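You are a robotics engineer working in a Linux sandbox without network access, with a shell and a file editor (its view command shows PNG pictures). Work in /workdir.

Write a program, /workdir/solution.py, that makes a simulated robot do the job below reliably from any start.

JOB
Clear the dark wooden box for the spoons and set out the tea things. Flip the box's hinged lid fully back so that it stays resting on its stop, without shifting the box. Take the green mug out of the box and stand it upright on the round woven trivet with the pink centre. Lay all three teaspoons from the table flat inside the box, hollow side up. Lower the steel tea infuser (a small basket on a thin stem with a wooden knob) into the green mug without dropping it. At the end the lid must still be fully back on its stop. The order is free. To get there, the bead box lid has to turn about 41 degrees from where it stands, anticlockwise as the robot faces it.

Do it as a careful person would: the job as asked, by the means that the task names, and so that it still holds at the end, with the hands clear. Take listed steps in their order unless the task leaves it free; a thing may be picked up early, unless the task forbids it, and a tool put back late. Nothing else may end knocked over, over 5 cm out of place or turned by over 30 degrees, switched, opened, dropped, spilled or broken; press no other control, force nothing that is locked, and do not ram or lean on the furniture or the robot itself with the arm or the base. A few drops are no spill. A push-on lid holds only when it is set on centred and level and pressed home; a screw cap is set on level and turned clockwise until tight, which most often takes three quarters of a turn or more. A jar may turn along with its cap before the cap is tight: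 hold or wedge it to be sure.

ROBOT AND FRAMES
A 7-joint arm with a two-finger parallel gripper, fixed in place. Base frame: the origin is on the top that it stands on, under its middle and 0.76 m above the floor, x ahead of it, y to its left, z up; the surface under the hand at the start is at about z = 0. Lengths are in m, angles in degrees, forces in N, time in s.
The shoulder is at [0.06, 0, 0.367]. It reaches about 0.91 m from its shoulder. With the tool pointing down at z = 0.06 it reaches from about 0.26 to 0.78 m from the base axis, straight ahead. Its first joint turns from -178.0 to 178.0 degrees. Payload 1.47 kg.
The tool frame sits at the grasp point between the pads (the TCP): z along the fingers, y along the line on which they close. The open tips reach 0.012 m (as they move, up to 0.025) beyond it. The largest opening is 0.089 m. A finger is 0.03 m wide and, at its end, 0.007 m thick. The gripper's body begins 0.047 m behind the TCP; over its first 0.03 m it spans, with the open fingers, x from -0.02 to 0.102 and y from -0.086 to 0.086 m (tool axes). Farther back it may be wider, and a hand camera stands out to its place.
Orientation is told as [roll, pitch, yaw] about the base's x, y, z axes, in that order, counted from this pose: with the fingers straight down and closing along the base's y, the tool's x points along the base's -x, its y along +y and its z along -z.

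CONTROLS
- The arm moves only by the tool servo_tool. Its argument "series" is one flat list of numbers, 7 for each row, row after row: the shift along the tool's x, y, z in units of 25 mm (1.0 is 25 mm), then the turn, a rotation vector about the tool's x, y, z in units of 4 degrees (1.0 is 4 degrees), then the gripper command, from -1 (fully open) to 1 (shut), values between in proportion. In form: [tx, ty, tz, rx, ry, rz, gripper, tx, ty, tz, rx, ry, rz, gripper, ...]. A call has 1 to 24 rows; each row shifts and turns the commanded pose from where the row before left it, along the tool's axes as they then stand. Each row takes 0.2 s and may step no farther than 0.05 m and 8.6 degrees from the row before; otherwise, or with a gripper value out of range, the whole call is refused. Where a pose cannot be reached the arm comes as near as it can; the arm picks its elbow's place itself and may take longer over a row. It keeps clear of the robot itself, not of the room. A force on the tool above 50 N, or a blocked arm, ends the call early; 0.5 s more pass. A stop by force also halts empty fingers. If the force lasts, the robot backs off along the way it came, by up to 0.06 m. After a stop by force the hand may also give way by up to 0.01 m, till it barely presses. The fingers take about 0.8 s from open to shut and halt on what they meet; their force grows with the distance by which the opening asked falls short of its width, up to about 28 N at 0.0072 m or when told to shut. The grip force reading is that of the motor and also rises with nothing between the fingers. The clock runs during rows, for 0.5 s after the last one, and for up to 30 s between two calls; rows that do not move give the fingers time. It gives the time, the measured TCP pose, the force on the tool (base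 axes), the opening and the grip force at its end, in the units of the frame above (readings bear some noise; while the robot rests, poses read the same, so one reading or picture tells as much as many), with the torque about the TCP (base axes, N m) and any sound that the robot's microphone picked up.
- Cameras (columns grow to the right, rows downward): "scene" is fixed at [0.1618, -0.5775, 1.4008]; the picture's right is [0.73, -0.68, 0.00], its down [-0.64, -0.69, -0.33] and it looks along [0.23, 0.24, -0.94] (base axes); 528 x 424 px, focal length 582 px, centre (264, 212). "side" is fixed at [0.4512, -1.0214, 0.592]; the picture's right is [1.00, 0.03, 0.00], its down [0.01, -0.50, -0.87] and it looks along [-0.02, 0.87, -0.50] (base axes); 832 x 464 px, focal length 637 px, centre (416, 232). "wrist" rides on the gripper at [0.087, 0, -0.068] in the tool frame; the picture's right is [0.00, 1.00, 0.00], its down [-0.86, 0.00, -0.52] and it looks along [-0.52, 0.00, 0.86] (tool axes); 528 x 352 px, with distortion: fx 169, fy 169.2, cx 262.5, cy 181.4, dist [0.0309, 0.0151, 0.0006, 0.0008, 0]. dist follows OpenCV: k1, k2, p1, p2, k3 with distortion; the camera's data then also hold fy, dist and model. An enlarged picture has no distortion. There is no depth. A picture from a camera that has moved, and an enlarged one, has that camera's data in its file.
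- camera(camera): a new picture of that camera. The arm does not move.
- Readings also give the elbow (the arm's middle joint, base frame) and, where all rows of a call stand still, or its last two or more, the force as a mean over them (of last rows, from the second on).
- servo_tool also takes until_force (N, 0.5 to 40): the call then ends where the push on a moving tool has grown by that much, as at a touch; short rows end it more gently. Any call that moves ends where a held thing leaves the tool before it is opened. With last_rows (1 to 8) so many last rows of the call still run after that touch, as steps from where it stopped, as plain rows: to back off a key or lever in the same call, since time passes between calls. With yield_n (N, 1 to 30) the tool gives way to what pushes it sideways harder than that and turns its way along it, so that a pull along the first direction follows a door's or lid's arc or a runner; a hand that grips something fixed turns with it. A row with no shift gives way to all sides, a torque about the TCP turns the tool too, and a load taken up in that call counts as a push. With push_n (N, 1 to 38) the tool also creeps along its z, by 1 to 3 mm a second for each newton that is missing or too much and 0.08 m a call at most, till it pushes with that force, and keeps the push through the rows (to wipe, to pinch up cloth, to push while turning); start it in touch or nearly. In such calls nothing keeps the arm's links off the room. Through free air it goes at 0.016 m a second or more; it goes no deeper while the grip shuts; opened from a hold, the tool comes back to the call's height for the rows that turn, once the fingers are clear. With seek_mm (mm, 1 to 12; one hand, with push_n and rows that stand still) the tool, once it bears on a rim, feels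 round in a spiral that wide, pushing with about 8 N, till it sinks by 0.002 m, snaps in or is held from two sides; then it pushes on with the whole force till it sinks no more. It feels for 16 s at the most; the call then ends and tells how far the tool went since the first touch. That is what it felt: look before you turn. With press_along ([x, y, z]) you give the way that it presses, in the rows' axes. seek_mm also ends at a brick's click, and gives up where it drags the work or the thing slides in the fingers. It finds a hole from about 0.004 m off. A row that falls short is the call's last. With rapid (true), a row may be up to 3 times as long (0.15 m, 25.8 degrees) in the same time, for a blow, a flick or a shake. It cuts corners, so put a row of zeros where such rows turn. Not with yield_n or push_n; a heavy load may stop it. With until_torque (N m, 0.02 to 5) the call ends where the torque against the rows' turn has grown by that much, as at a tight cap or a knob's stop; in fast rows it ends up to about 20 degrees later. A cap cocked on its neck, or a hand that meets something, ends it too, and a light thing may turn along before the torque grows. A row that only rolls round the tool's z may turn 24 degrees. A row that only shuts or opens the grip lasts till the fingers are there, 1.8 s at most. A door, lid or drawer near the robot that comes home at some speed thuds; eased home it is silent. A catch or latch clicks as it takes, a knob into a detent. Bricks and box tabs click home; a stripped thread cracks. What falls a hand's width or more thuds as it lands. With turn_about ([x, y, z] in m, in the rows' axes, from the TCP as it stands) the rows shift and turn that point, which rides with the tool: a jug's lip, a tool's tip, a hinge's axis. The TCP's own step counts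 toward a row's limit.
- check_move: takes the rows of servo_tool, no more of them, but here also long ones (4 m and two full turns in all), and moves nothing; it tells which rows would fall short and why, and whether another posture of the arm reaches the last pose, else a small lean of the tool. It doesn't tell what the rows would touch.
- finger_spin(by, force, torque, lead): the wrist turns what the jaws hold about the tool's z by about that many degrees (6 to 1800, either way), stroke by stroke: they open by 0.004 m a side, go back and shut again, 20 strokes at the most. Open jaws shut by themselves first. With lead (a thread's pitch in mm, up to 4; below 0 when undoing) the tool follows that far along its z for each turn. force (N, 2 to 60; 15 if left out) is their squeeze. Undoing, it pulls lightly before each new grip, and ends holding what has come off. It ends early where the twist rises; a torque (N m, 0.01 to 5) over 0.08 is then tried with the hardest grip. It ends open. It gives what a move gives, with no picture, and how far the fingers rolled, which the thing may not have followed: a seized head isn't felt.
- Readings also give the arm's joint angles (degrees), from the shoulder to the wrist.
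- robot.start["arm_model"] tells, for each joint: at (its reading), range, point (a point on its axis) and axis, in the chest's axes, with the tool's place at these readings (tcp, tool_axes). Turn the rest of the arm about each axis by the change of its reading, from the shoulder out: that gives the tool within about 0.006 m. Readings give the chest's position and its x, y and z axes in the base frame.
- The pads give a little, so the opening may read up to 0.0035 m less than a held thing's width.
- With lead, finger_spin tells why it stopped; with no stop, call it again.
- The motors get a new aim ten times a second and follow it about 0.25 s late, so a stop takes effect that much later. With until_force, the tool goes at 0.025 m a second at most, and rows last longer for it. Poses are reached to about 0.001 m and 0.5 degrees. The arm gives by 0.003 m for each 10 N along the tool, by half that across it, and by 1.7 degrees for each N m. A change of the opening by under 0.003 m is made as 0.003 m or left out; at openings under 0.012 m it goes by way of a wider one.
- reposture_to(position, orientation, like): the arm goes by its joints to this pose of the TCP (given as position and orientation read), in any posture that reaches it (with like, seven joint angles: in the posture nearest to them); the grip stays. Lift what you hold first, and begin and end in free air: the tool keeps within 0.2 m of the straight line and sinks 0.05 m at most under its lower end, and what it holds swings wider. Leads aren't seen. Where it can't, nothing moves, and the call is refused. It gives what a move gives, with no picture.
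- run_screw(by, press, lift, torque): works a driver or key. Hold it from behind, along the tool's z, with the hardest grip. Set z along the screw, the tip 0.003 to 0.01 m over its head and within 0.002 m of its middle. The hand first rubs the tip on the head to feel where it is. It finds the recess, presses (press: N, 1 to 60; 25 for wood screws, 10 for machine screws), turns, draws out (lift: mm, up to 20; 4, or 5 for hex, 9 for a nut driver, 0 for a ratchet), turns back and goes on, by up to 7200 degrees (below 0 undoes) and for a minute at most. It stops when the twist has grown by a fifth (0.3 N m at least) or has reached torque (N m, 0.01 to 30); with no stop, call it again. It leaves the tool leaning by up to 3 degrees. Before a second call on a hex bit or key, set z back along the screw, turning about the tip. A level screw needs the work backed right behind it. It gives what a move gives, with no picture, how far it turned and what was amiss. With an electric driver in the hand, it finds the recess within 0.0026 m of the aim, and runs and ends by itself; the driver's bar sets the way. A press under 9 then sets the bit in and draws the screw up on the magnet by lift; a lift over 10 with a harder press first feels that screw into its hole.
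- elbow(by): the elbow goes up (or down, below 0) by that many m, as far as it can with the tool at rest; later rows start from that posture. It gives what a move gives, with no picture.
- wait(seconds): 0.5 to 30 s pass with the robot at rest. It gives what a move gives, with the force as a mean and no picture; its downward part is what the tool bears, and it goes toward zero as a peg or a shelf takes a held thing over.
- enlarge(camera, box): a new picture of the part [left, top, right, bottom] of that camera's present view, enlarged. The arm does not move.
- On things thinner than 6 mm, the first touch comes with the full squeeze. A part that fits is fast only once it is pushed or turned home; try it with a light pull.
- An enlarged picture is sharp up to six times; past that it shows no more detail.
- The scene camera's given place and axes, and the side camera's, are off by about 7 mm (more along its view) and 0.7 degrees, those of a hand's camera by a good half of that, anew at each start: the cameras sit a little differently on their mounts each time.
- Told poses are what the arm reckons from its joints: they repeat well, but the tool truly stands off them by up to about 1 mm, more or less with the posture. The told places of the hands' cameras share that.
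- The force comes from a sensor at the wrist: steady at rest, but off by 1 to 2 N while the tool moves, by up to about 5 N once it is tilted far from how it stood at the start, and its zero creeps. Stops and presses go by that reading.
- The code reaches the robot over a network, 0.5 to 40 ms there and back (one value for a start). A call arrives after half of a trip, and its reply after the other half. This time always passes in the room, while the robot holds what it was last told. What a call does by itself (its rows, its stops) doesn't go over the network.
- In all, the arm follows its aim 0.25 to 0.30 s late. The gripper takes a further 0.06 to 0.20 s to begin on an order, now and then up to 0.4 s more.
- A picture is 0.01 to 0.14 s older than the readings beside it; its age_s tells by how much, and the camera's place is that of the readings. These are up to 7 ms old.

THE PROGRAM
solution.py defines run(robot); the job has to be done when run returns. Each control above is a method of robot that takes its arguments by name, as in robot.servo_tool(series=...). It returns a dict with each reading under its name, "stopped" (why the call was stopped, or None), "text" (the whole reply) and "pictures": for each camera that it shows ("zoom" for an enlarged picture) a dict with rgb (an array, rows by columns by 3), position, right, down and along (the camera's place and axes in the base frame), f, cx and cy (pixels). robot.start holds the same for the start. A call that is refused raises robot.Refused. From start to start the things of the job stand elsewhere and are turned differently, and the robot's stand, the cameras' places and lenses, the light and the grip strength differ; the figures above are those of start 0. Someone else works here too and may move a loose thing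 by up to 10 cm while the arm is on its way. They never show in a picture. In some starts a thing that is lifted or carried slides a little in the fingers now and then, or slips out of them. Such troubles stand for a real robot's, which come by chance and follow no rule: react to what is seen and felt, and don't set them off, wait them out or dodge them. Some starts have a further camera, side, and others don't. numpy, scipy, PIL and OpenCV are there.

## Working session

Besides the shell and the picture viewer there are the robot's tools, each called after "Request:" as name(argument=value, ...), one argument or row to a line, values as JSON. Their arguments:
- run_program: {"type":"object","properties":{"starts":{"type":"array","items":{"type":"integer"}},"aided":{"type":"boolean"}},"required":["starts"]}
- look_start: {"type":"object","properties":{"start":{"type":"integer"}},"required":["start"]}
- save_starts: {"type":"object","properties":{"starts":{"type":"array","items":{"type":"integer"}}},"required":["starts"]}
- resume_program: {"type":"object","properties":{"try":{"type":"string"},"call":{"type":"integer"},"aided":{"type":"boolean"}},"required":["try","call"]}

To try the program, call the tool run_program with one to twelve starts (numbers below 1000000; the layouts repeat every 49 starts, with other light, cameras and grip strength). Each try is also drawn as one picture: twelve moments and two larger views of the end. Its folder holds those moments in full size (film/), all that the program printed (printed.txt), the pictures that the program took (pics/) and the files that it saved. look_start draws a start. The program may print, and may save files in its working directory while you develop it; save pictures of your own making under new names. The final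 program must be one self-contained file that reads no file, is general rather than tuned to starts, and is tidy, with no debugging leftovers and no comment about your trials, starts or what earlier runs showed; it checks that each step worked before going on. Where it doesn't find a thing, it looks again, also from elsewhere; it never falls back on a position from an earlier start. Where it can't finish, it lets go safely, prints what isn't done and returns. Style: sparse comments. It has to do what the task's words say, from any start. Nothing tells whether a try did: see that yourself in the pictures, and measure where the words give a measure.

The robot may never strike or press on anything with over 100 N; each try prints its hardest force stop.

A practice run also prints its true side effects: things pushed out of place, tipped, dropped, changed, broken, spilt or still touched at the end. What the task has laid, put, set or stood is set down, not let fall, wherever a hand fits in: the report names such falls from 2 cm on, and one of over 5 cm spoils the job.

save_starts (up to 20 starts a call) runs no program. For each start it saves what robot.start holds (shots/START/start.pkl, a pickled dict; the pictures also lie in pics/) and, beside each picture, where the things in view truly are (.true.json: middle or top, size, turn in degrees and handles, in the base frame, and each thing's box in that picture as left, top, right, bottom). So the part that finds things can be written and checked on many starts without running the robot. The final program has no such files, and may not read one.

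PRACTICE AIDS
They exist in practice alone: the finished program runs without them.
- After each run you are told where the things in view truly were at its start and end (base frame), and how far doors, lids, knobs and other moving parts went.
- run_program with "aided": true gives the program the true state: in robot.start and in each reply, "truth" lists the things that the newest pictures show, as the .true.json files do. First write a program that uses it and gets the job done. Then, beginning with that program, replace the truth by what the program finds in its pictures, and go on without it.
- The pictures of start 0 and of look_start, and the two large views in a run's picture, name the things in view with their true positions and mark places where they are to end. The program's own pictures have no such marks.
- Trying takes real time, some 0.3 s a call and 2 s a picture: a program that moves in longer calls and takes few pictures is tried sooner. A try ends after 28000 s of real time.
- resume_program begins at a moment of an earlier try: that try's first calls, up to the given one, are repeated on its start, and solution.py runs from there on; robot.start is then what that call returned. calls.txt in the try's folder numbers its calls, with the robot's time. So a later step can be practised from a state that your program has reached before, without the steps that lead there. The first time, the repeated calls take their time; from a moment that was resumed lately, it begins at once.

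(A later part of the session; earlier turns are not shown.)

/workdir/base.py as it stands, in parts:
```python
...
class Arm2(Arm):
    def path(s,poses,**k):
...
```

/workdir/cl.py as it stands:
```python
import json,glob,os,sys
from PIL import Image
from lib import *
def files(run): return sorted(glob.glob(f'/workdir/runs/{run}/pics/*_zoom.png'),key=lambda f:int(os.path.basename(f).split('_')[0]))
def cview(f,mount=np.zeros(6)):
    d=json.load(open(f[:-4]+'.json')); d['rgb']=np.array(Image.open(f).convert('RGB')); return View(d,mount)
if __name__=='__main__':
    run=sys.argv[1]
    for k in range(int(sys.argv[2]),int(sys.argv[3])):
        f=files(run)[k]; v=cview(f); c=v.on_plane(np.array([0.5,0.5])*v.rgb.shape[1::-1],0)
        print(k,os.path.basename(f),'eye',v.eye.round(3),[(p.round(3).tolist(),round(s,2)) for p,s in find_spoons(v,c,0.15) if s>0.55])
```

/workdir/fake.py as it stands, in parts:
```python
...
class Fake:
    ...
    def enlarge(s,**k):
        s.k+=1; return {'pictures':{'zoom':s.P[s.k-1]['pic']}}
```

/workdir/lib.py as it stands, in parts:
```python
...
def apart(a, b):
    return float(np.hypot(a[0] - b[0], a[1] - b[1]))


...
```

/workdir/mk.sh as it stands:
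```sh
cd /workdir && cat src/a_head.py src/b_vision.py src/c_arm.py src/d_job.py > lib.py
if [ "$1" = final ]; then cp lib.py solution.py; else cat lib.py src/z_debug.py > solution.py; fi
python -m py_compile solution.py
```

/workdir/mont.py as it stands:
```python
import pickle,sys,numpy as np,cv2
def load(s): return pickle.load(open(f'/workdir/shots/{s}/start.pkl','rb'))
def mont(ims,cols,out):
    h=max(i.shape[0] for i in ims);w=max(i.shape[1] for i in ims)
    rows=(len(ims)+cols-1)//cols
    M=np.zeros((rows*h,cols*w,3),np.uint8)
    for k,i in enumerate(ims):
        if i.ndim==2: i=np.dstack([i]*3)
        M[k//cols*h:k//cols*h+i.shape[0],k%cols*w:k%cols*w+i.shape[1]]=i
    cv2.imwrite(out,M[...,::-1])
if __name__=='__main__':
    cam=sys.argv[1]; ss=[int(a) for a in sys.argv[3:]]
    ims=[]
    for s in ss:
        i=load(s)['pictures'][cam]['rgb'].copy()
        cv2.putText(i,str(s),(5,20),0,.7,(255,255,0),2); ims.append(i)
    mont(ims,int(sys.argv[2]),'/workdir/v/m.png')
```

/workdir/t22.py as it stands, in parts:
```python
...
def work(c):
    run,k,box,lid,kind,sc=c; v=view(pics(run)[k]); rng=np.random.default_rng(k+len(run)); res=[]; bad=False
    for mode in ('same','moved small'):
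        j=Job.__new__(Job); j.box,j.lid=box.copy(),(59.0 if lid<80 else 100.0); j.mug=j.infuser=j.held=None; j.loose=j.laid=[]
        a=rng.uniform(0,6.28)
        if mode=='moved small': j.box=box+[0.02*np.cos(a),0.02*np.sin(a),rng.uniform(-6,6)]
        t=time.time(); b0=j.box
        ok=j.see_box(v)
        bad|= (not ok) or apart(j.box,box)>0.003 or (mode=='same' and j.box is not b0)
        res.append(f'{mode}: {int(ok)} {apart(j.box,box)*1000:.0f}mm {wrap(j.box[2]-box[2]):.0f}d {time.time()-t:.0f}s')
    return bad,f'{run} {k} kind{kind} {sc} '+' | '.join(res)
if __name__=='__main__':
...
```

View /workdir/v/m.png

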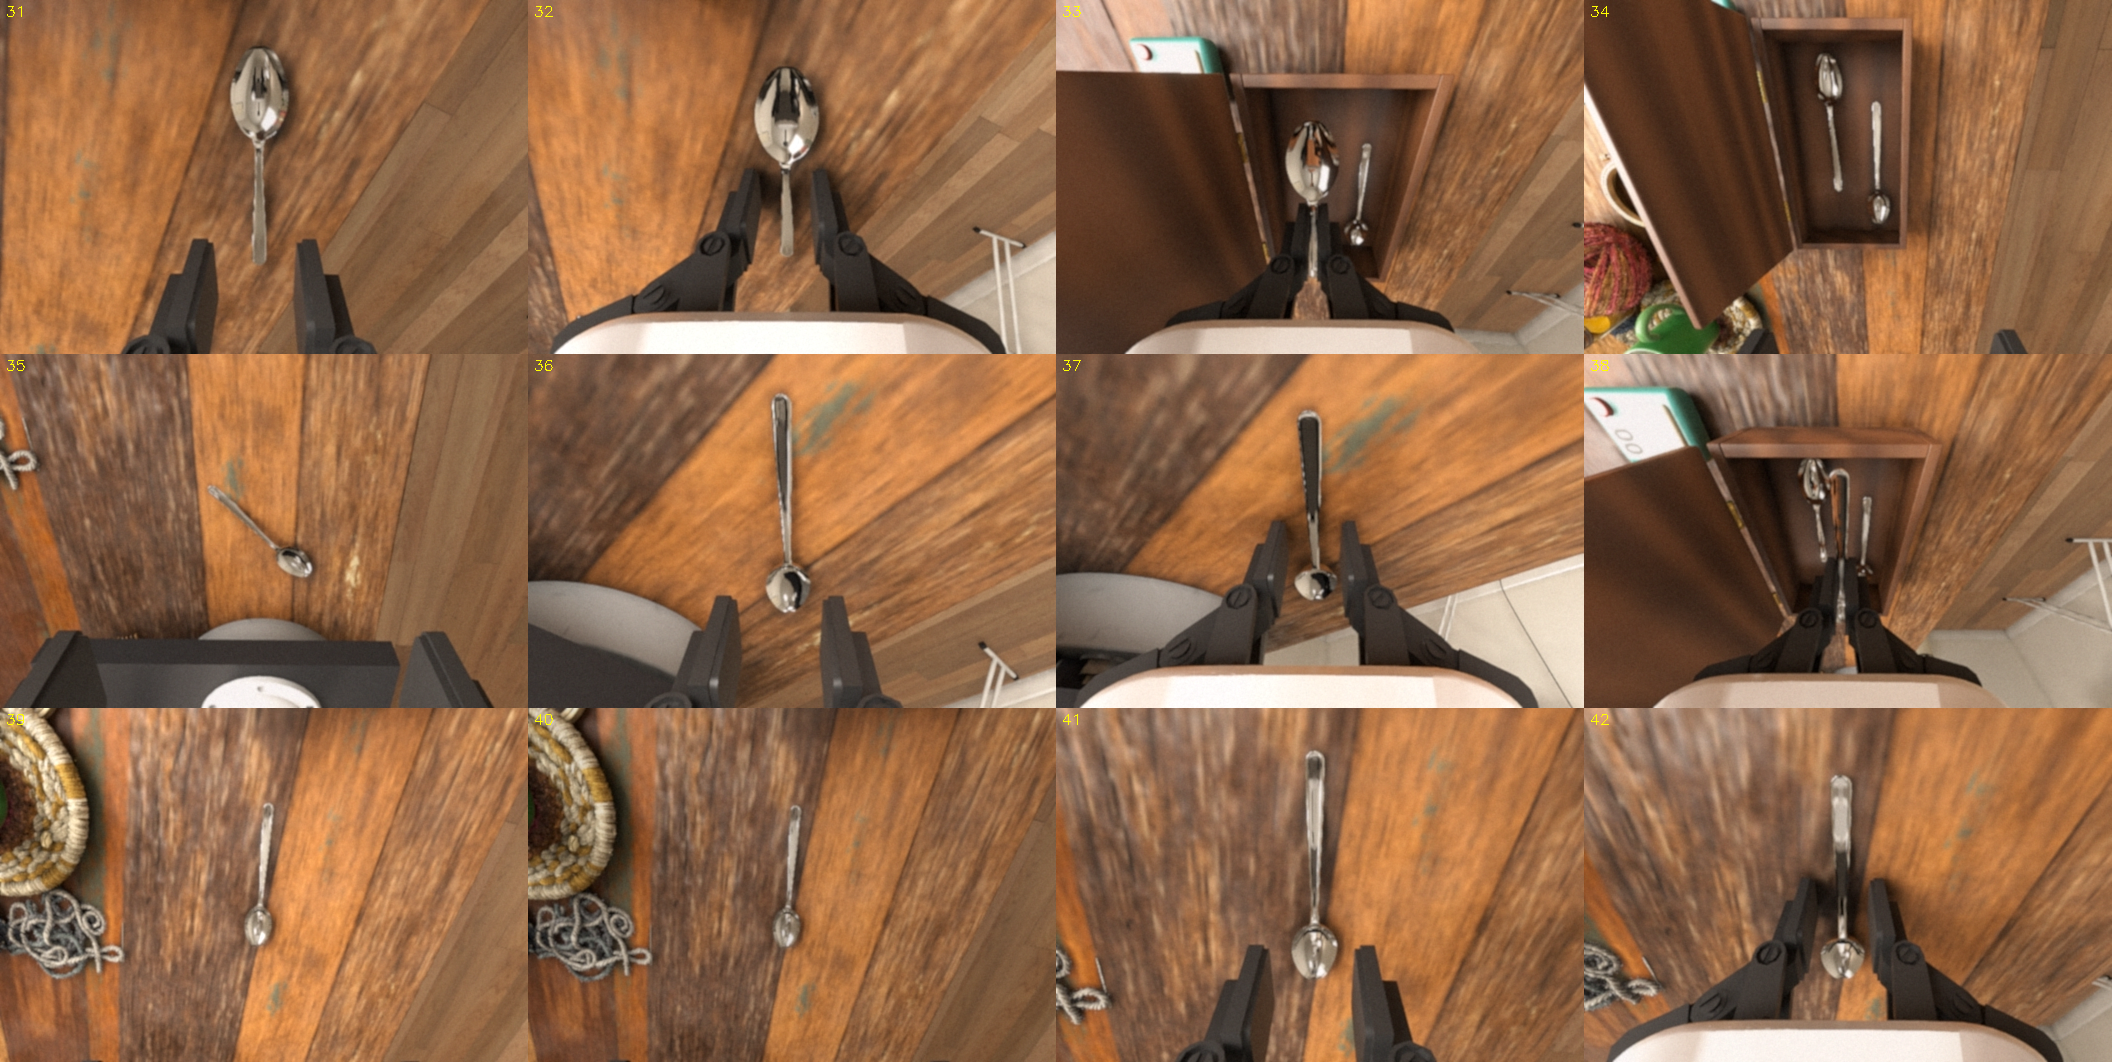

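```bash
cd /workdir && sh mk.sh
```

```text
(no output)
```

Request:
run_program(
  starts=[335,318],
  aided=true,
)

```text
start 335: the program ran to its end; ended at 388 s after 246 calls; force stops 0; side effects: none; picture: runs/035_start335/film.png
truly, at the start (base frame, m): bead box lid middle [0.7, 0.105, 0.124], turned to 58.6 degrees (shut 0.0, open 100.0); mug middle [0.698, 0.075, 0.054], turned 0.0 degrees; round weaving middle [0.437, 0.336, 0.021], turned 0.0 degrees; teaspoon middle [0.52, -0.074, 0.007], turned 22.0 degrees; bead box top [0.7, 0.07, 0.006], turned 0.0 degrees; teaspoon middle [0.227, 0.002, 0.007], turned -133.0 degrees; teaspoon middle [0.563, 0.185, 0.007], turned -3.0 degrees; filled tea infuser middle [0.748, 0.302, 0.07], turned -137.0 degrees; bead box middle [0.7, 0.07, 0.028], turned 0.0 degrees; thick speckled yarn middle [0.304, 0.26, 0.007]; slate yarn middle [0.309, 0.271, 0.003]; short speckled yarn middle [0.323, 0.284, 0.005]; charcoal yarn middle [0.309, 0.277, 0.004]; ten-centimetre embroidery hoop middle [0.545, 0.312, 0.005], turned 159.0 degrees; ten-centimetre embroidery hoop outer ring middle [0.546, 0.316, 0.005], turned 159.0 degrees; long speckled yarn middle [0.311, 0.286, 0.006]
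truly, at the end (base frame, m): bead box lid middle [0.7, 0.159, 0.132], turned to 100.0 degrees (shut 0.0, open 100.0); mug middle [0.458, 0.343, 0.07], turned 0.0 degrees; round weaving middle [0.437, 0.337, 0.019], turned 0.0 degrees; teaspoon middle [0.725, 0.087, 0.013], turned 0.0 degrees; bead box top [0.7, 0.07, 0.006], turned 0.0 degrees; teaspoon middle [0.724, 0.062, 0.013], turned 180.0 degrees; teaspoon middle [0.682, 0.037, 0.013], turned 179.0 degrees; filled tea infuser middle [0.438, 0.343, 0.099], turned -179.0 degrees; bead box middle [0.7, 0.07, 0.028], turned 0.0 degrees; row counter middle [0.81, 0.205, 0.01], turned 0.0 degrees; ten-centimetre embroidery hoop middle [0.545, 0.312, 0.005], turned 159.0 degrees; ten-centimetre embroidery hoop outer ring middle [0.546, 0.316, 0.005], turned 159.0 degrees; smallest embroidery hoop middle [0.648, 0.344, 0.014], turned 100.0 degrees; smallest embroidery hoop outer ring middle [0.652, 0.345, 0.014], turned 100.0 degrees; plain bamboo ring middle [0.646, 0.346, 0.005], turned 0.0 degrees; smallest embroidery hoop screw middle [0.695, 0.359, 0.014], turned to 0.0 degrees (shut 0.0, open 360.0)
truly, parts that move: bead box lid turns from 0 (shut) to 100 (open) degrees: 58.6 at the start, 58.6 to 100 on the way, 100 at the end; tea bag tag turns from -35 (shut) to 35 (open) degrees: 1.2 at the start, -1.2 to 1.2 on the way, -0.1 at the end; count key slides from 0 (shut) to 3 (open) mm: -0 at the start, -0 to -0 on the way, -0 at the end; smallest embroidery hoop screw turns from 0 (shut) to 360 (open) degrees: 0 at the start, 0 to 0 on the way, 0 at the end; ten-centimetre embroidery hoop screw turns from 0 (shut) to 360 (open) degrees: 0 at the start, 0 to 0 on the way, 0 at the end; red clear key slides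 from 0 (shut) to 3 (open) mm: -0 at the start, -0 to -0 on the way, -0 at the end
lay a spoon clear of the lid: the spoon does not lie between the fingers
All done.
clock 388.2 real 1584 cpu 40

start 318: the program ran to its end; ended at 330 s after 221 calls; force stops 0; side effects: none; picture: runs/035_start318/film.png
truly, at the start (base frame, m): bead box lid middle [0.498, -0.35, 0.124], turned to 58.6 degrees (shut 0.0, open 100.0); mug middle [0.476, -0.37, 0.054], turned -45.0 degrees; round weaving middle [0.476, -0.001, 0.021], turned -45.0 degrees; teaspoon middle [0.337, -0.479, 0.007], turned 124.0 degrees; teaspoon middle [0.082, -0.222, 0.007], turned 110.0 degrees; teaspoon middle [0.255, -0.066, 0.007], turned 177.0 degrees; filled tea infuser middle [0.8, -0.128, 0.07], turned -77.0 degrees; bead box middle [0.474, -0.375, 0.028], turned -45.0 degrees
truly, at the end (base frame, m): bead box lid middle [0.537, -0.312, 0.132], turned to 100.0 degrees (shut 0.0, open 100.0); mug middle [0.494, -0.005, 0.07], turned -45.0 degrees; round weaving middle [0.478, 0.001, 0.019], turned -45.0 degrees; teaspoon middle [0.484, -0.396, 0.013], turned 136.0 degrees; bead box top [0.474, -0.375, 0.006], turned -45.0 degrees; teaspoon middle [0.434, -0.383, 0.013], turned 135.0 degrees; teaspoon middle [0.473, -0.348, 0.013], turned 135.0 degrees; filled tea infuser middle [0.482, 0.011, 0.099], turned -126.0 degrees; bead box middle [0.474, -0.375, 0.028], turned -45.0 degrees; count key middle [0.636, -0.368, 0.02], slid to -0.0 (shut 0.0, open 0.003); row counter middle [0.647, -0.357, 0.01], turned -45.0 degrees; ten-centimetre embroidery hoop middle [0.535, -0.094, 0.005], turned 114.0 degrees; ten-centimetre embroidery hoop outer ring middle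 [0.539, -0.092, 0.005], turned 114.0 degrees; smallest embroidery hoop middle [0.631, -0.144, 0.014], turned 55.0 degrees; smallest embroidery hoop outer ring middle [0.635, -0.146, 0.014], turned 55.0 degrees; plain bamboo ring middle [0.631, -0.141, 0.005], turned -45.0 degrees
truly, parts that move: bead box lid turns from 0 (shut) to 100 (open) degrees: 58.6 at the start, 58.6 to 100 on the way, 100 at the end; tea bag tag turns from -35 (shut) to 35 (open) degrees: 1.2 at the start, 0 to 1.2 on the way, 0 at the end; ten-centimetre embroidery hoop screw turns from 0 (shut) to 360 (open) degrees: 0 at the start, 0 to 0 on the way, 0 at the end; count key slides from 0 (shut) to 3 (open) mm: -0 at the start, -0 to -0 on the way, -0 at the end; red clear key slides from 0 (shut) to 3 (open) mm: -0 at the start, -0 to -0 on the way, -0 at the end; smallest embroidery hoop screw turns from 0 (shut) to 360 (open) degrees: 0 at the start, 0 to 0 on the way, 0 at the end; pattern book cover turns from 0 (shut) to 175 (open) degrees: -0 at the start, -0 to -0 on the way, -0 at the end; small spray bottle trigger turns from 0 (shut) to 20 (open) degrees: -0 at the start, -0 to -0 on the way, -0 at the end
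lay spoon 1 in the box: the spoon does not lie between the fingers
All done.
clock 329.9 real 1457 cpu 38
```

```bash
cd /workdir && cat > solution.py <<'E'
def run(robot):
    s = robot.start
    print({k: s.get(k) for k in ('clock', 'position', 'orientation', 'force', 'wrist_torque', 'finger_gap', 'joint angles', 'stopped')})
    r = robot.enlarge(camera='wrist', box=[0, 0, 528, 352])
    print([(q['name'], q.get('centre', q.get('top')), q.get('yaw'), q.get('tilt')) for q in r['truth'] if q['name'] in ('teaspoon', 'bead box')])
    robot.camera(camera='scene')
E
```

```text
(no output)
```

Request:
resume_program(
  try="034_start335",
  call=192,
  aided=true,
)

```text
start 335: the program ran to its end; ended at 296 s after 2 calls; force stops 0; side effects: teaspoon is still touched; picture: runs/036_start335/film.png
truly, at the start (base frame, m): bead box lid middle [0.7, 0.105, 0.124], turned to 58.6 degrees (shut 0.0, open 100.0); mug middle [0.698, 0.075, 0.054], turned 0.0 degrees; round weaving middle [0.437, 0.336, 0.021], turned 0.0 degrees; teaspoon middle [0.52, -0.074, 0.007], turned 22.0 degrees; bead box top [0.7, 0.07, 0.006], turned 0.0 degrees; teaspoon middle [0.227, 0.002, 0.007], turned -133.0 degrees; teaspoon middle [0.563, 0.185, 0.007], turned -3.0 degrees; filled tea infuser middle [0.748, 0.302, 0.07], turned -137.0 degrees; bead box middle [0.7, 0.07, 0.028], turned 0.0 degrees; thick speckled yarn middle [0.304, 0.26, 0.007]; slate yarn middle [0.309, 0.271, 0.003]; short speckled yarn middle [0.323, 0.284, 0.005]; charcoal yarn middle [0.309, 0.277, 0.004]; ten-centimetre embroidery hoop middle [0.545, 0.312, 0.005], turned 159.0 degrees; ten-centimetre embroidery hoop outer ring middle [0.546, 0.316, 0.005], turned 159.0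 degrees; long speckled yarn middle [0.311, 0.286, 0.006]
truly, at the end (base frame, m): bead box lid middle [0.7, 0.159, 0.132], turned to 100.0 degrees (shut 0.0, open 100.0); mug middle [0.459, 0.342, 0.072], turned 0.0 degrees; round weaving middle [0.437, 0.336, 0.021], turned 0.0 degrees; teaspoon middle [0.722, 0.088, 0.013], turned -1.0 degrees; teaspoon middle [0.734, 0.063, 0.041], turned 180.0 degrees; teaspoon middle [0.681, 0.037, 0.013], turned 180.0 degrees; filled tea infuser middle [0.748, 0.302, 0.07], turned -137.0 degrees; bead box middle [0.7, 0.07, 0.028], turned 0.0 degrees; count key middle [0.81, 0.189, 0.02], slid to -0.0 (shut 0.0, open 0.003); row counter middle [0.81, 0.205, 0.01], turned 0.0 degrees; grey lock of fleece middle [0.935, 0.225, 0.01], turned -24.0 degrees; smallest embroidery hoop outer ring middle [0.652, 0.345, 0.014], turned 100.0 degrees; smallest embroidery hoop middle [0.648, 0.344, 0.014], turned 100.0 degrees; plain bamboo ring middle [0.646, 0.346, 0.005], turned 0.0 degrees; ten-centimetre embroidery hoop middle [0.545, 0.312, 0.005], turned 159.0 degrees; ten-centimetre embroidery hoop outer ring middle [0.546, 0.316, 0.005], turned 159.0 degrees
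truly, parts that move: bead box lid turns from 0 (shut) to 100 (open) degrees: 58.6 at the start, 58.6 to 100 on the way, 100 at the end; tea bag tag turns from -35 (shut) to 35 (open) degrees: 1.2 at the start, -0.8 to 1.2 on the way, 0.2 at the end; count key slides from 0 (shut) to 3 (open) mm: -0 at the start, -0 to -0 on the way, -0 at the end
{'clock': 296.1, 'position': [0.7327, 0.0631, 0.0635], 'orientation': [-0.4, -9.9, 179.9], 'force': [0.2, -0.3, -0.3], 'wrist_torque': [0.05, 0.01, 0.0], 'finger_gap': 0.0064, 'joint angles': [4.6, 76.9, 1.1, 36.1, 0.2, 76.8, 5.0], 'stopped': "stopped in row 12: the force on the tool changed by as much as was asked; the commanded pose now lies on the row's line, as far along as the tool got"}
[('teaspoon', [0.722, 0.088, 0.013], -1.0, 5), ('bead box', [0.7, 0.07, 0.006], 0.0, None), ('teaspoon', [0.734, 0.063, 0.041], 180.0, 18), ('teaspoon', [0.681, 0.037, 0.013], 180.0, 5), ('bead box', [0.7, 0.07, 0.028], 0.0, 0)]
```

```bash
cd /workdir && ls runs/036_start335/pics
```

```text
227_zoom.json
227_zoom.png
228_scene.json
228_scene.png
```

View /workdir/runs/036_start335/film.png

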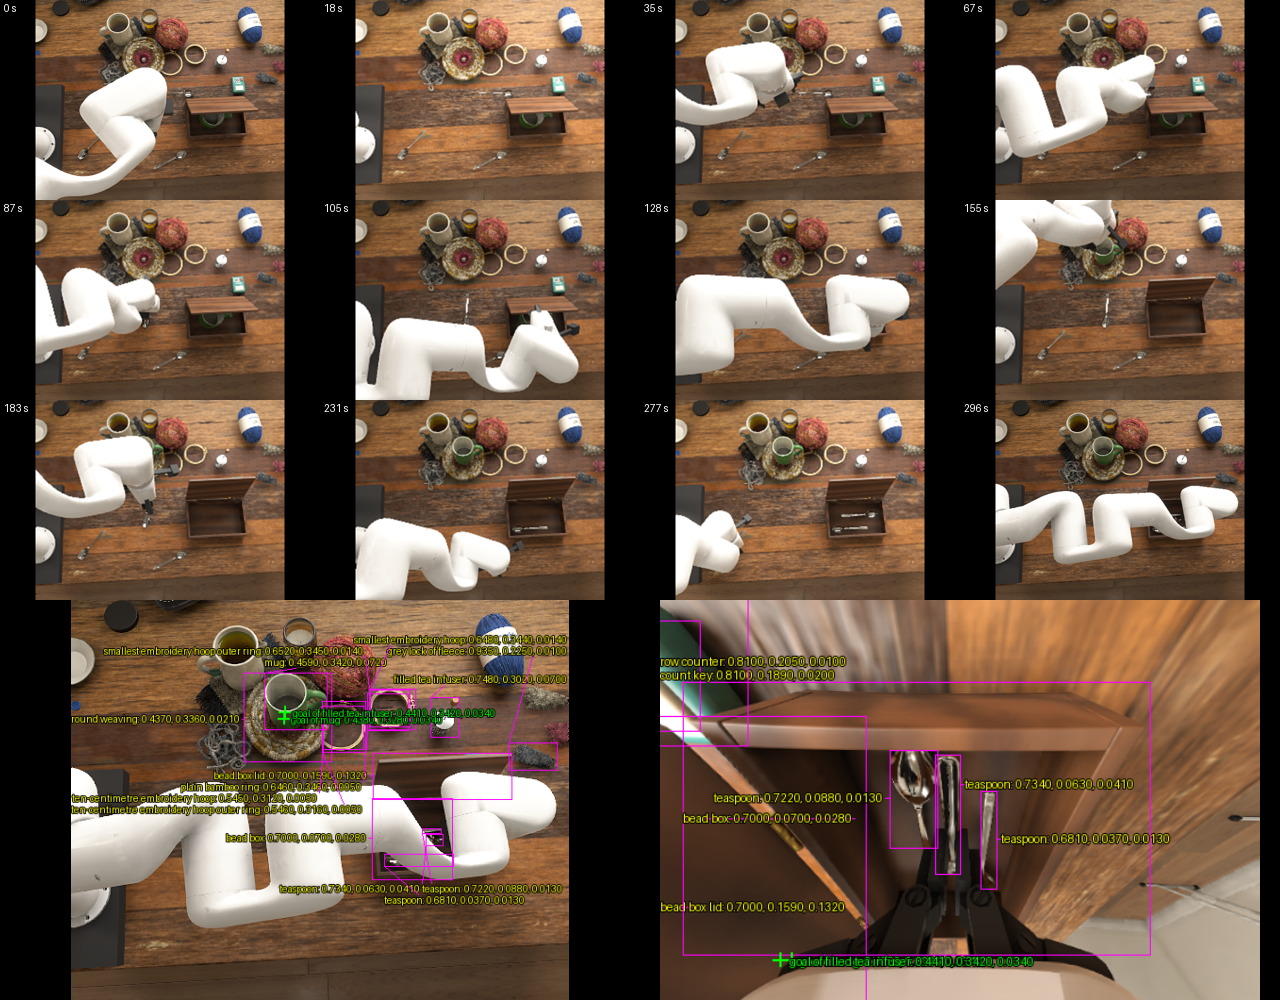

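Request:
resume_program(
  try="034_start335",
  call=194,
  aided=true,
)

```text
start 335: the program ran to its end; ended at 302 s after 2 calls; force stops 0; side effects: teaspoon is still touched; picture: runs/037_start335/film.png
truly, at the start (base frame, m): bead box lid middle [0.7, 0.105, 0.124], turned to 58.6 degrees (shut 0.0, open 100.0); mug middle [0.698, 0.075, 0.054], turned 0.0 degrees; round weaving middle [0.437, 0.336, 0.021], turned 0.0 degrees; teaspoon middle [0.52, -0.074, 0.007], turned 22.0 degrees; bead box top [0.7, 0.07, 0.006], turned 0.0 degrees; teaspoon middle [0.227, 0.002, 0.007], turned -133.0 degrees; teaspoon middle [0.563, 0.185, 0.007], turned -3.0 degrees; filled tea infuser middle [0.748, 0.302, 0.07], turned -137.0 degrees; bead box middle [0.7, 0.07, 0.028], turned 0.0 degrees; thick speckled yarn middle [0.304, 0.26, 0.007]; slate yarn middle [0.309, 0.271, 0.003]; short speckled yarn middle [0.323, 0.284, 0.005]; charcoal yarn middle [0.309, 0.277, 0.004]; ten-centimetre embroidery hoop middle [0.545, 0.312, 0.005], turned 159.0 degrees; ten-centimetre embroidery hoop outer ring middle [0.546, 0.316, 0.005], turned 159.0 degrees; long speckled yarn middle [0.311, 0.286, 0.006]
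truly, at the end (base frame, m): bead box lid middle [0.686, 0.159, 0.132], turned to 100.0 degrees (shut 0.0, open 100.0); mug middle [0.459, 0.342, 0.072], turned 0.0 degrees; round weaving middle [0.437, 0.336, 0.021], turned 0.0 degrees; teaspoon middle [0.707, 0.087, 0.013], turned -1.0 degrees; bead box top [0.684, 0.07, 0.006], turned -1.0 degrees; teaspoon middle [0.412, 0.075, 0.064], turned -174.0 degrees; teaspoon middle [0.666, 0.036, 0.013], turned 179.0 degrees; filled tea infuser middle [0.748, 0.302, 0.07], turned -137.0 degrees; tapestry needle middle [0.313, 0.215, 0.001], turned -90.0 degrees; thick speckled yarn middle [0.304, 0.264, 0.006]; slate yarn middle [0.311, 0.277, 0.003]; short speckled yarn middle [0.326, 0.29, 0.004]; charcoal yarn middle [0.311, 0.284, 0.004]; long speckled yarn middle [0.314, 0.294, 0.005]; blue-grey yarn middle [0.284, 0.293, 0.004]; bead box middle [0.684, 0.07, 0.028], turned -1.0 degrees
truly, parts that move: bead box lid turns from 0 (shut) to 100 (open) degrees: 58.6 at the start, 58.6 to 100 on the way, 100 at the end; count key slides from 0 (shut) to 3 (open) mm: -0 at the start, -0 to -0 on the way, -0 at the end; red clear key slides from 0 (shut) to 3 (open) mm: -0 at the start, -0 to -0 on the way, -0 at the end
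{'clock': 301.7, 'position': [0.4121, 0.075, 0.0865], 'orientation': [-0.4, -10.1, -173.6], 'force': [-0.1, -0.6, 0.3], 'wrist_torque': [0.12, -0.05, -0.02], 'finger_gap': 0.0064, 'joint angles': [7.1, 16.2, 4.1, 142.6, 0.1, 31.3, 4.7], 'stopped': None}
[('teaspoon', [0.707, 0.087, 0.013], -1.0, 5), ('teaspoon', [0.412, 0.075, 0.064], -174.0, 15), ('teaspoon', [0.666, 0.036, 0.013], 179.0, 5), ('bead box', [0.684, 0.07, 0.028], -1.0, 0)]
```

```bash
cd /workdir && python - <<'E'
from cl import *
from mont import mont
ims=[]
for run in ('034_start318','035_start318'):
    fs=files(run)
    for k,f in enumerate(fs):
        v=cview(f)
        if k>=12 and apart(v.eye,(0.5,0))<0.14 and len(ims)<16:
            print(run,k,os.path.basename(f),v.eye.round(3)); i=v.rgb.astype(np.uint8).copy(); cv2.putText(i,f'{run} {k}',(5,16),0,.5,(255,255,0),1); ims.append(i)
mont(ims,5,'/workdir/v/m.png')
E
sed -n '/> move_mug/,/> move_spoon/p' runs/035_start318/log.txt | cut -c1-200 | tail -42; sed -n 60,95p runs/034_start318/calls.txt | tr '\n' ';'; tail -1 runs/034_start318/calls.txt
```

```text
034_start318 15 065_zoom.png [ 0.559 -0.008  0.368]
034_start318 18 080_zoom.png [ 0.485 -0.078  0.213]
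034_start318 19 091_zoom.png [0.574 0.01  0.368]
034_start318 35 195_zoom.png [0.567 0.012 0.368]
034_start318 38 211_zoom.png [ 0.488 -0.01   0.387]
034_start318 39 223_zoom.png [0.567 0.001 0.368]
035_start318 15 065_zoom.png [ 0.558 -0.007  0.368]
035_start318 18 081_zoom.png [ 0.482 -0.078  0.214]
035_start318 19 092_zoom.png [0.571 0.01  0.367]
035_start318 39 225_zoom.png [0.571 0.013 0.367]
035_start318 42 240_zoom.png [ 0.491 -0.002  0.386]
035_start318 43 252_zoom.png [0.569 0.011 0.368]
  84.9 #57   = fit_box [[0.4825, -0.3766, 317.9132] 0.282]
  84.9 #57   = fit_box [[0.4745, -0.3746, 314.945] 0.472]
  84.9 #57   = fit_box [[0.4745, -0.3746, 314.945] 0.472]
  84.9 #57   = fit_box [[0.4745, -0.3746, 315.0] 0.473]
  84.9 #57   = fit_box [[0.4744, -0.3746, 314.9731] 0.473]
  84.9 #57   = fit_box [[0.4679, -0.3737, 312.0599] 0.252]
  84.9 #57   = fit_box [[0.4809, -0.3772, 317.4174] 0.301]
  84.9 #57   = fit_box [[0.4748, -0.3742, 314.8731] 0.489]
  84.9 #57   = fit_box [[0.4748, -0.3742, 314.8731] 0.488]
  84.9 #57   = fit_box [[0.4745, -0.3743, 314.814] 0.488]
  84.9 #57   = fit_box [[0.4748, -0.3742, 314.905] 0.487]
  84.9 #57   = fit_box [[0.4688, -0.3744, 312.0909] 0.269]
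  84.9 #57   = fit_box [[0.4825, -0.3766, 317.9132] 0.282]
  84.9 #57   = fit_lid 100.000
  84.9 #57   = find_mug [[0.4636, -0.3574, 312.0] True]
  84.9 #57 > pick
  89.0 #58   . servo_tool 11  [0.464, -0.3565, 0.1617] [0.3, -0.3, 88.2] F [0.1, 0.6, 0.2] [-0.09, 0.01, 0.01] gap 0.0888 q [-33.1, 26.2, -8.9, 111.3, 5.8, 43.4, 46.4]    4.1s
  89.0 #59   look 17
  89.0 #59   = find_mug [[0.464, -0.3562, 312.0] True]
  92.6 #60   . servo_tool 15 4 [0.4628, -0.3583, 0.088] [-0.1, -0.1, 88.7] F [-0.4, 0.5, -0.1] [-0.07, -0.04, 0.0] gap 0.0888 q [-34.3, 35.0, -7.6, 111.8, 8.2, 33.7, 44.0]    3.8s
  94.0 #61   . servo_tool 4 4 [0.4642, -0.3576, 0.0821] [-0.1, -0.1, 88.2] F [0.4, 0.2, 0.3] [-0.04, 0.04, 0.0] gap 0.0888 q [-34.1, 35.9, -7.5, 111.5, 8.4, 33.1, 44.5]    1.3s
  95.9 #62   . servo_tool 2  [0.4642, -0.3574, 0.0821] [-0.1, 0.1, 88.4] F [0.1, 0.7, 0.4] [-0.04, 0.02, 0.02] gap 0.0785 q [-33.9, 35.8, -7.7, 111.7, 8.3, 32.9, 44.5]    2.6s
  97.5 #63   . servo_tool 5  [0.4633, -0.3565, 0.1463] [0.0, 0.1, 88.3] F [-0.2, 0.4, -2.9] [-0.05, -0.01, 0.01] gap 0.0785 q [-32.5, 27.6, -9.5, 112.3, 6.7, 40.5, 45.6]    4.2s
 103.7 #64   . servo_tool 24  [0.4429, -0.1016, 0.2105] [0.2, 0.0, 80.3] F [0.1, 0.4, -2.9] [-0.04, 0.02, 0.0] gap 0.0785 q [-15.6, -3.3, 0.7, 141.7, 0.0, 41.7, 84.9]    9.8s
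 106.5 #65   . servo_tool 11  [0.4839, 0.0084, 0.1467] [-0.1, -0.1, 88.5] F [0.1, 0.2, -2.5] [-0.02, 0.03, 0.0] gap 0.0785 q [-6.9, 10.4, 7.8, 138.5, -2.6, 31.1, 94.5]    5.6s
 106.5 #66   T mug (0.497, -0.004, 0.118) -44.0 0  [0.07, 0.166]
 106.5 #66   look 18
 106.5 #66   = likeness 0.622
 106.5 #66 > set_down
 108.7 #67   . servo_tool 8 2.5 [0.4839, 0.0084, 0.1086] [-0.1, -0.1, 88.5] F [-0.1, 0.5, -2.8] [-0.06, 0.0, 0.0] gap 0.0785 q [-6.1, 16.5, 6.7, 138.7, -4.4, 24.9, 95.8]    5.1s
 111.2 #68   . servo_tool 15 2.5 [0.4844, 0.0078, 0.0998] [-0.1, -0.1, 88.5] F [-0.4, -0.1, -2.1] [-0.04, -0.02, 0.0] gap 0.0785 q [-5.9, 18.0, 6.3, 138.5, -4.7, 23.6, 96.0] stopped in row 10: the for
 112.4 #69   . servo_tool 2  [0.4844, 0.0079, 0.0998] [-0.1, -0.1, 88.5] F [-0.2, 0.4, 0.1] [-0.07, -0.03, 0.02] gap 0.0888 q [-5.9, 18.0, 6.3, 138.5, -4.7, 23.5, 96.0]    11.3s
 114.4 #70   . servo_tool 7  [0.4841, 0.0086, 0.1798] [-0.1, -0.1, 88.5] F [-0.1, 0.3, 0.2] [-0.04, -0.02, 0.0] gap 0.0888 q [-6.4, 5.5, 7.5, 137.6, -1.1, 36.8, 93.4]    9.3s
 114.4 #71   . check_move every row is in reach
 116.0 #72   . servo_tool 5  [0.4843, 0.0085, 0.2998] [0.2, 0.3, 88.5] F [-0.1, 0.2, -0.2] [-0.03, 0.0, 0.01] gap 0.0888 q [-6.3, -6.7, 7.3, 128.9, 0.7, 57.9, 92.1]    7.1s
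 118.6 #73   . reposture_to 0  [0.4848, 0.0084, 0.3001] [0.1, 0.1, -178.7] F [0.1, 0.3, 0.0] [-0.04, 0.01, 0.0] gap 0.0888 q [-1.1, -6.8, 2.2, 129.1, 0.1, 57.7, -0.3]    12.1s
 119.3 #74   . servo_tool 1  [0.4842, 0.0077, 0.2998] [0.1, 0.1, -178.8] F [-0.2, 0.3, 0.1] [-0.05, -0.04, 0.0] gap 0.0888 q [-1.1, -6.8, 2.2, 129.1, 0.1, 57.6, -0.2]    4.5s
 119.3 #75   T mug (0.496, -0.005, 0.07) -44.0 1  [0.022, 0.119]
 119.3 #75   T round weaving (0.477, 0.002, 0.019) -45.0 3  [0.0, 0.038]
 119.3 #75   look 19
 119.3 #75   = find_mug [[0.4847, 0.0092, 316.0] True]
 119.3 #75 > move_spoon
60 83.3 s servo_tool;61 84.6 s servo_tool;62 86.5 s servo_tool;63 88.1 s servo_tool;64 94.0 s servo_tool;65 96.8 s servo_tool;66 96.8 s enlarge;67 99.0 s servo_tool;68 101.4 s servo_tool;69 102.5 s servo_tool;70 104.3 s servo_tool;71 104.3 s check_move;72 105.9 s servo_tool;73 108.5 s reposture_to;74 109.2 s servo_tool;75 109.2 s enlarge;76 114.7 s servo_tool;77 115.5 s servo_tool;78 116.2 s servo_tool;79 116.2 s enlarge;80 116.7 s check_move;81 118.3 s servo_tool;82 120.7 s servo_tool;83 120.7 s enlarge;84 125.0 s servo_tool;85 126.2 s servo_tool;86 126.2 s enlarge;87 127.6 s servo_tool;88 128.9 s servo_tool;89 130.3 s servo_tool;90 132.2 s servo_tool;91 132.6 s check_move;92 138.5 s servo_tool;93 139.2 s servo_tool;94 139.3 s enlarge;95 140.1 s servo_tool;193 288.7 s enlarge
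```

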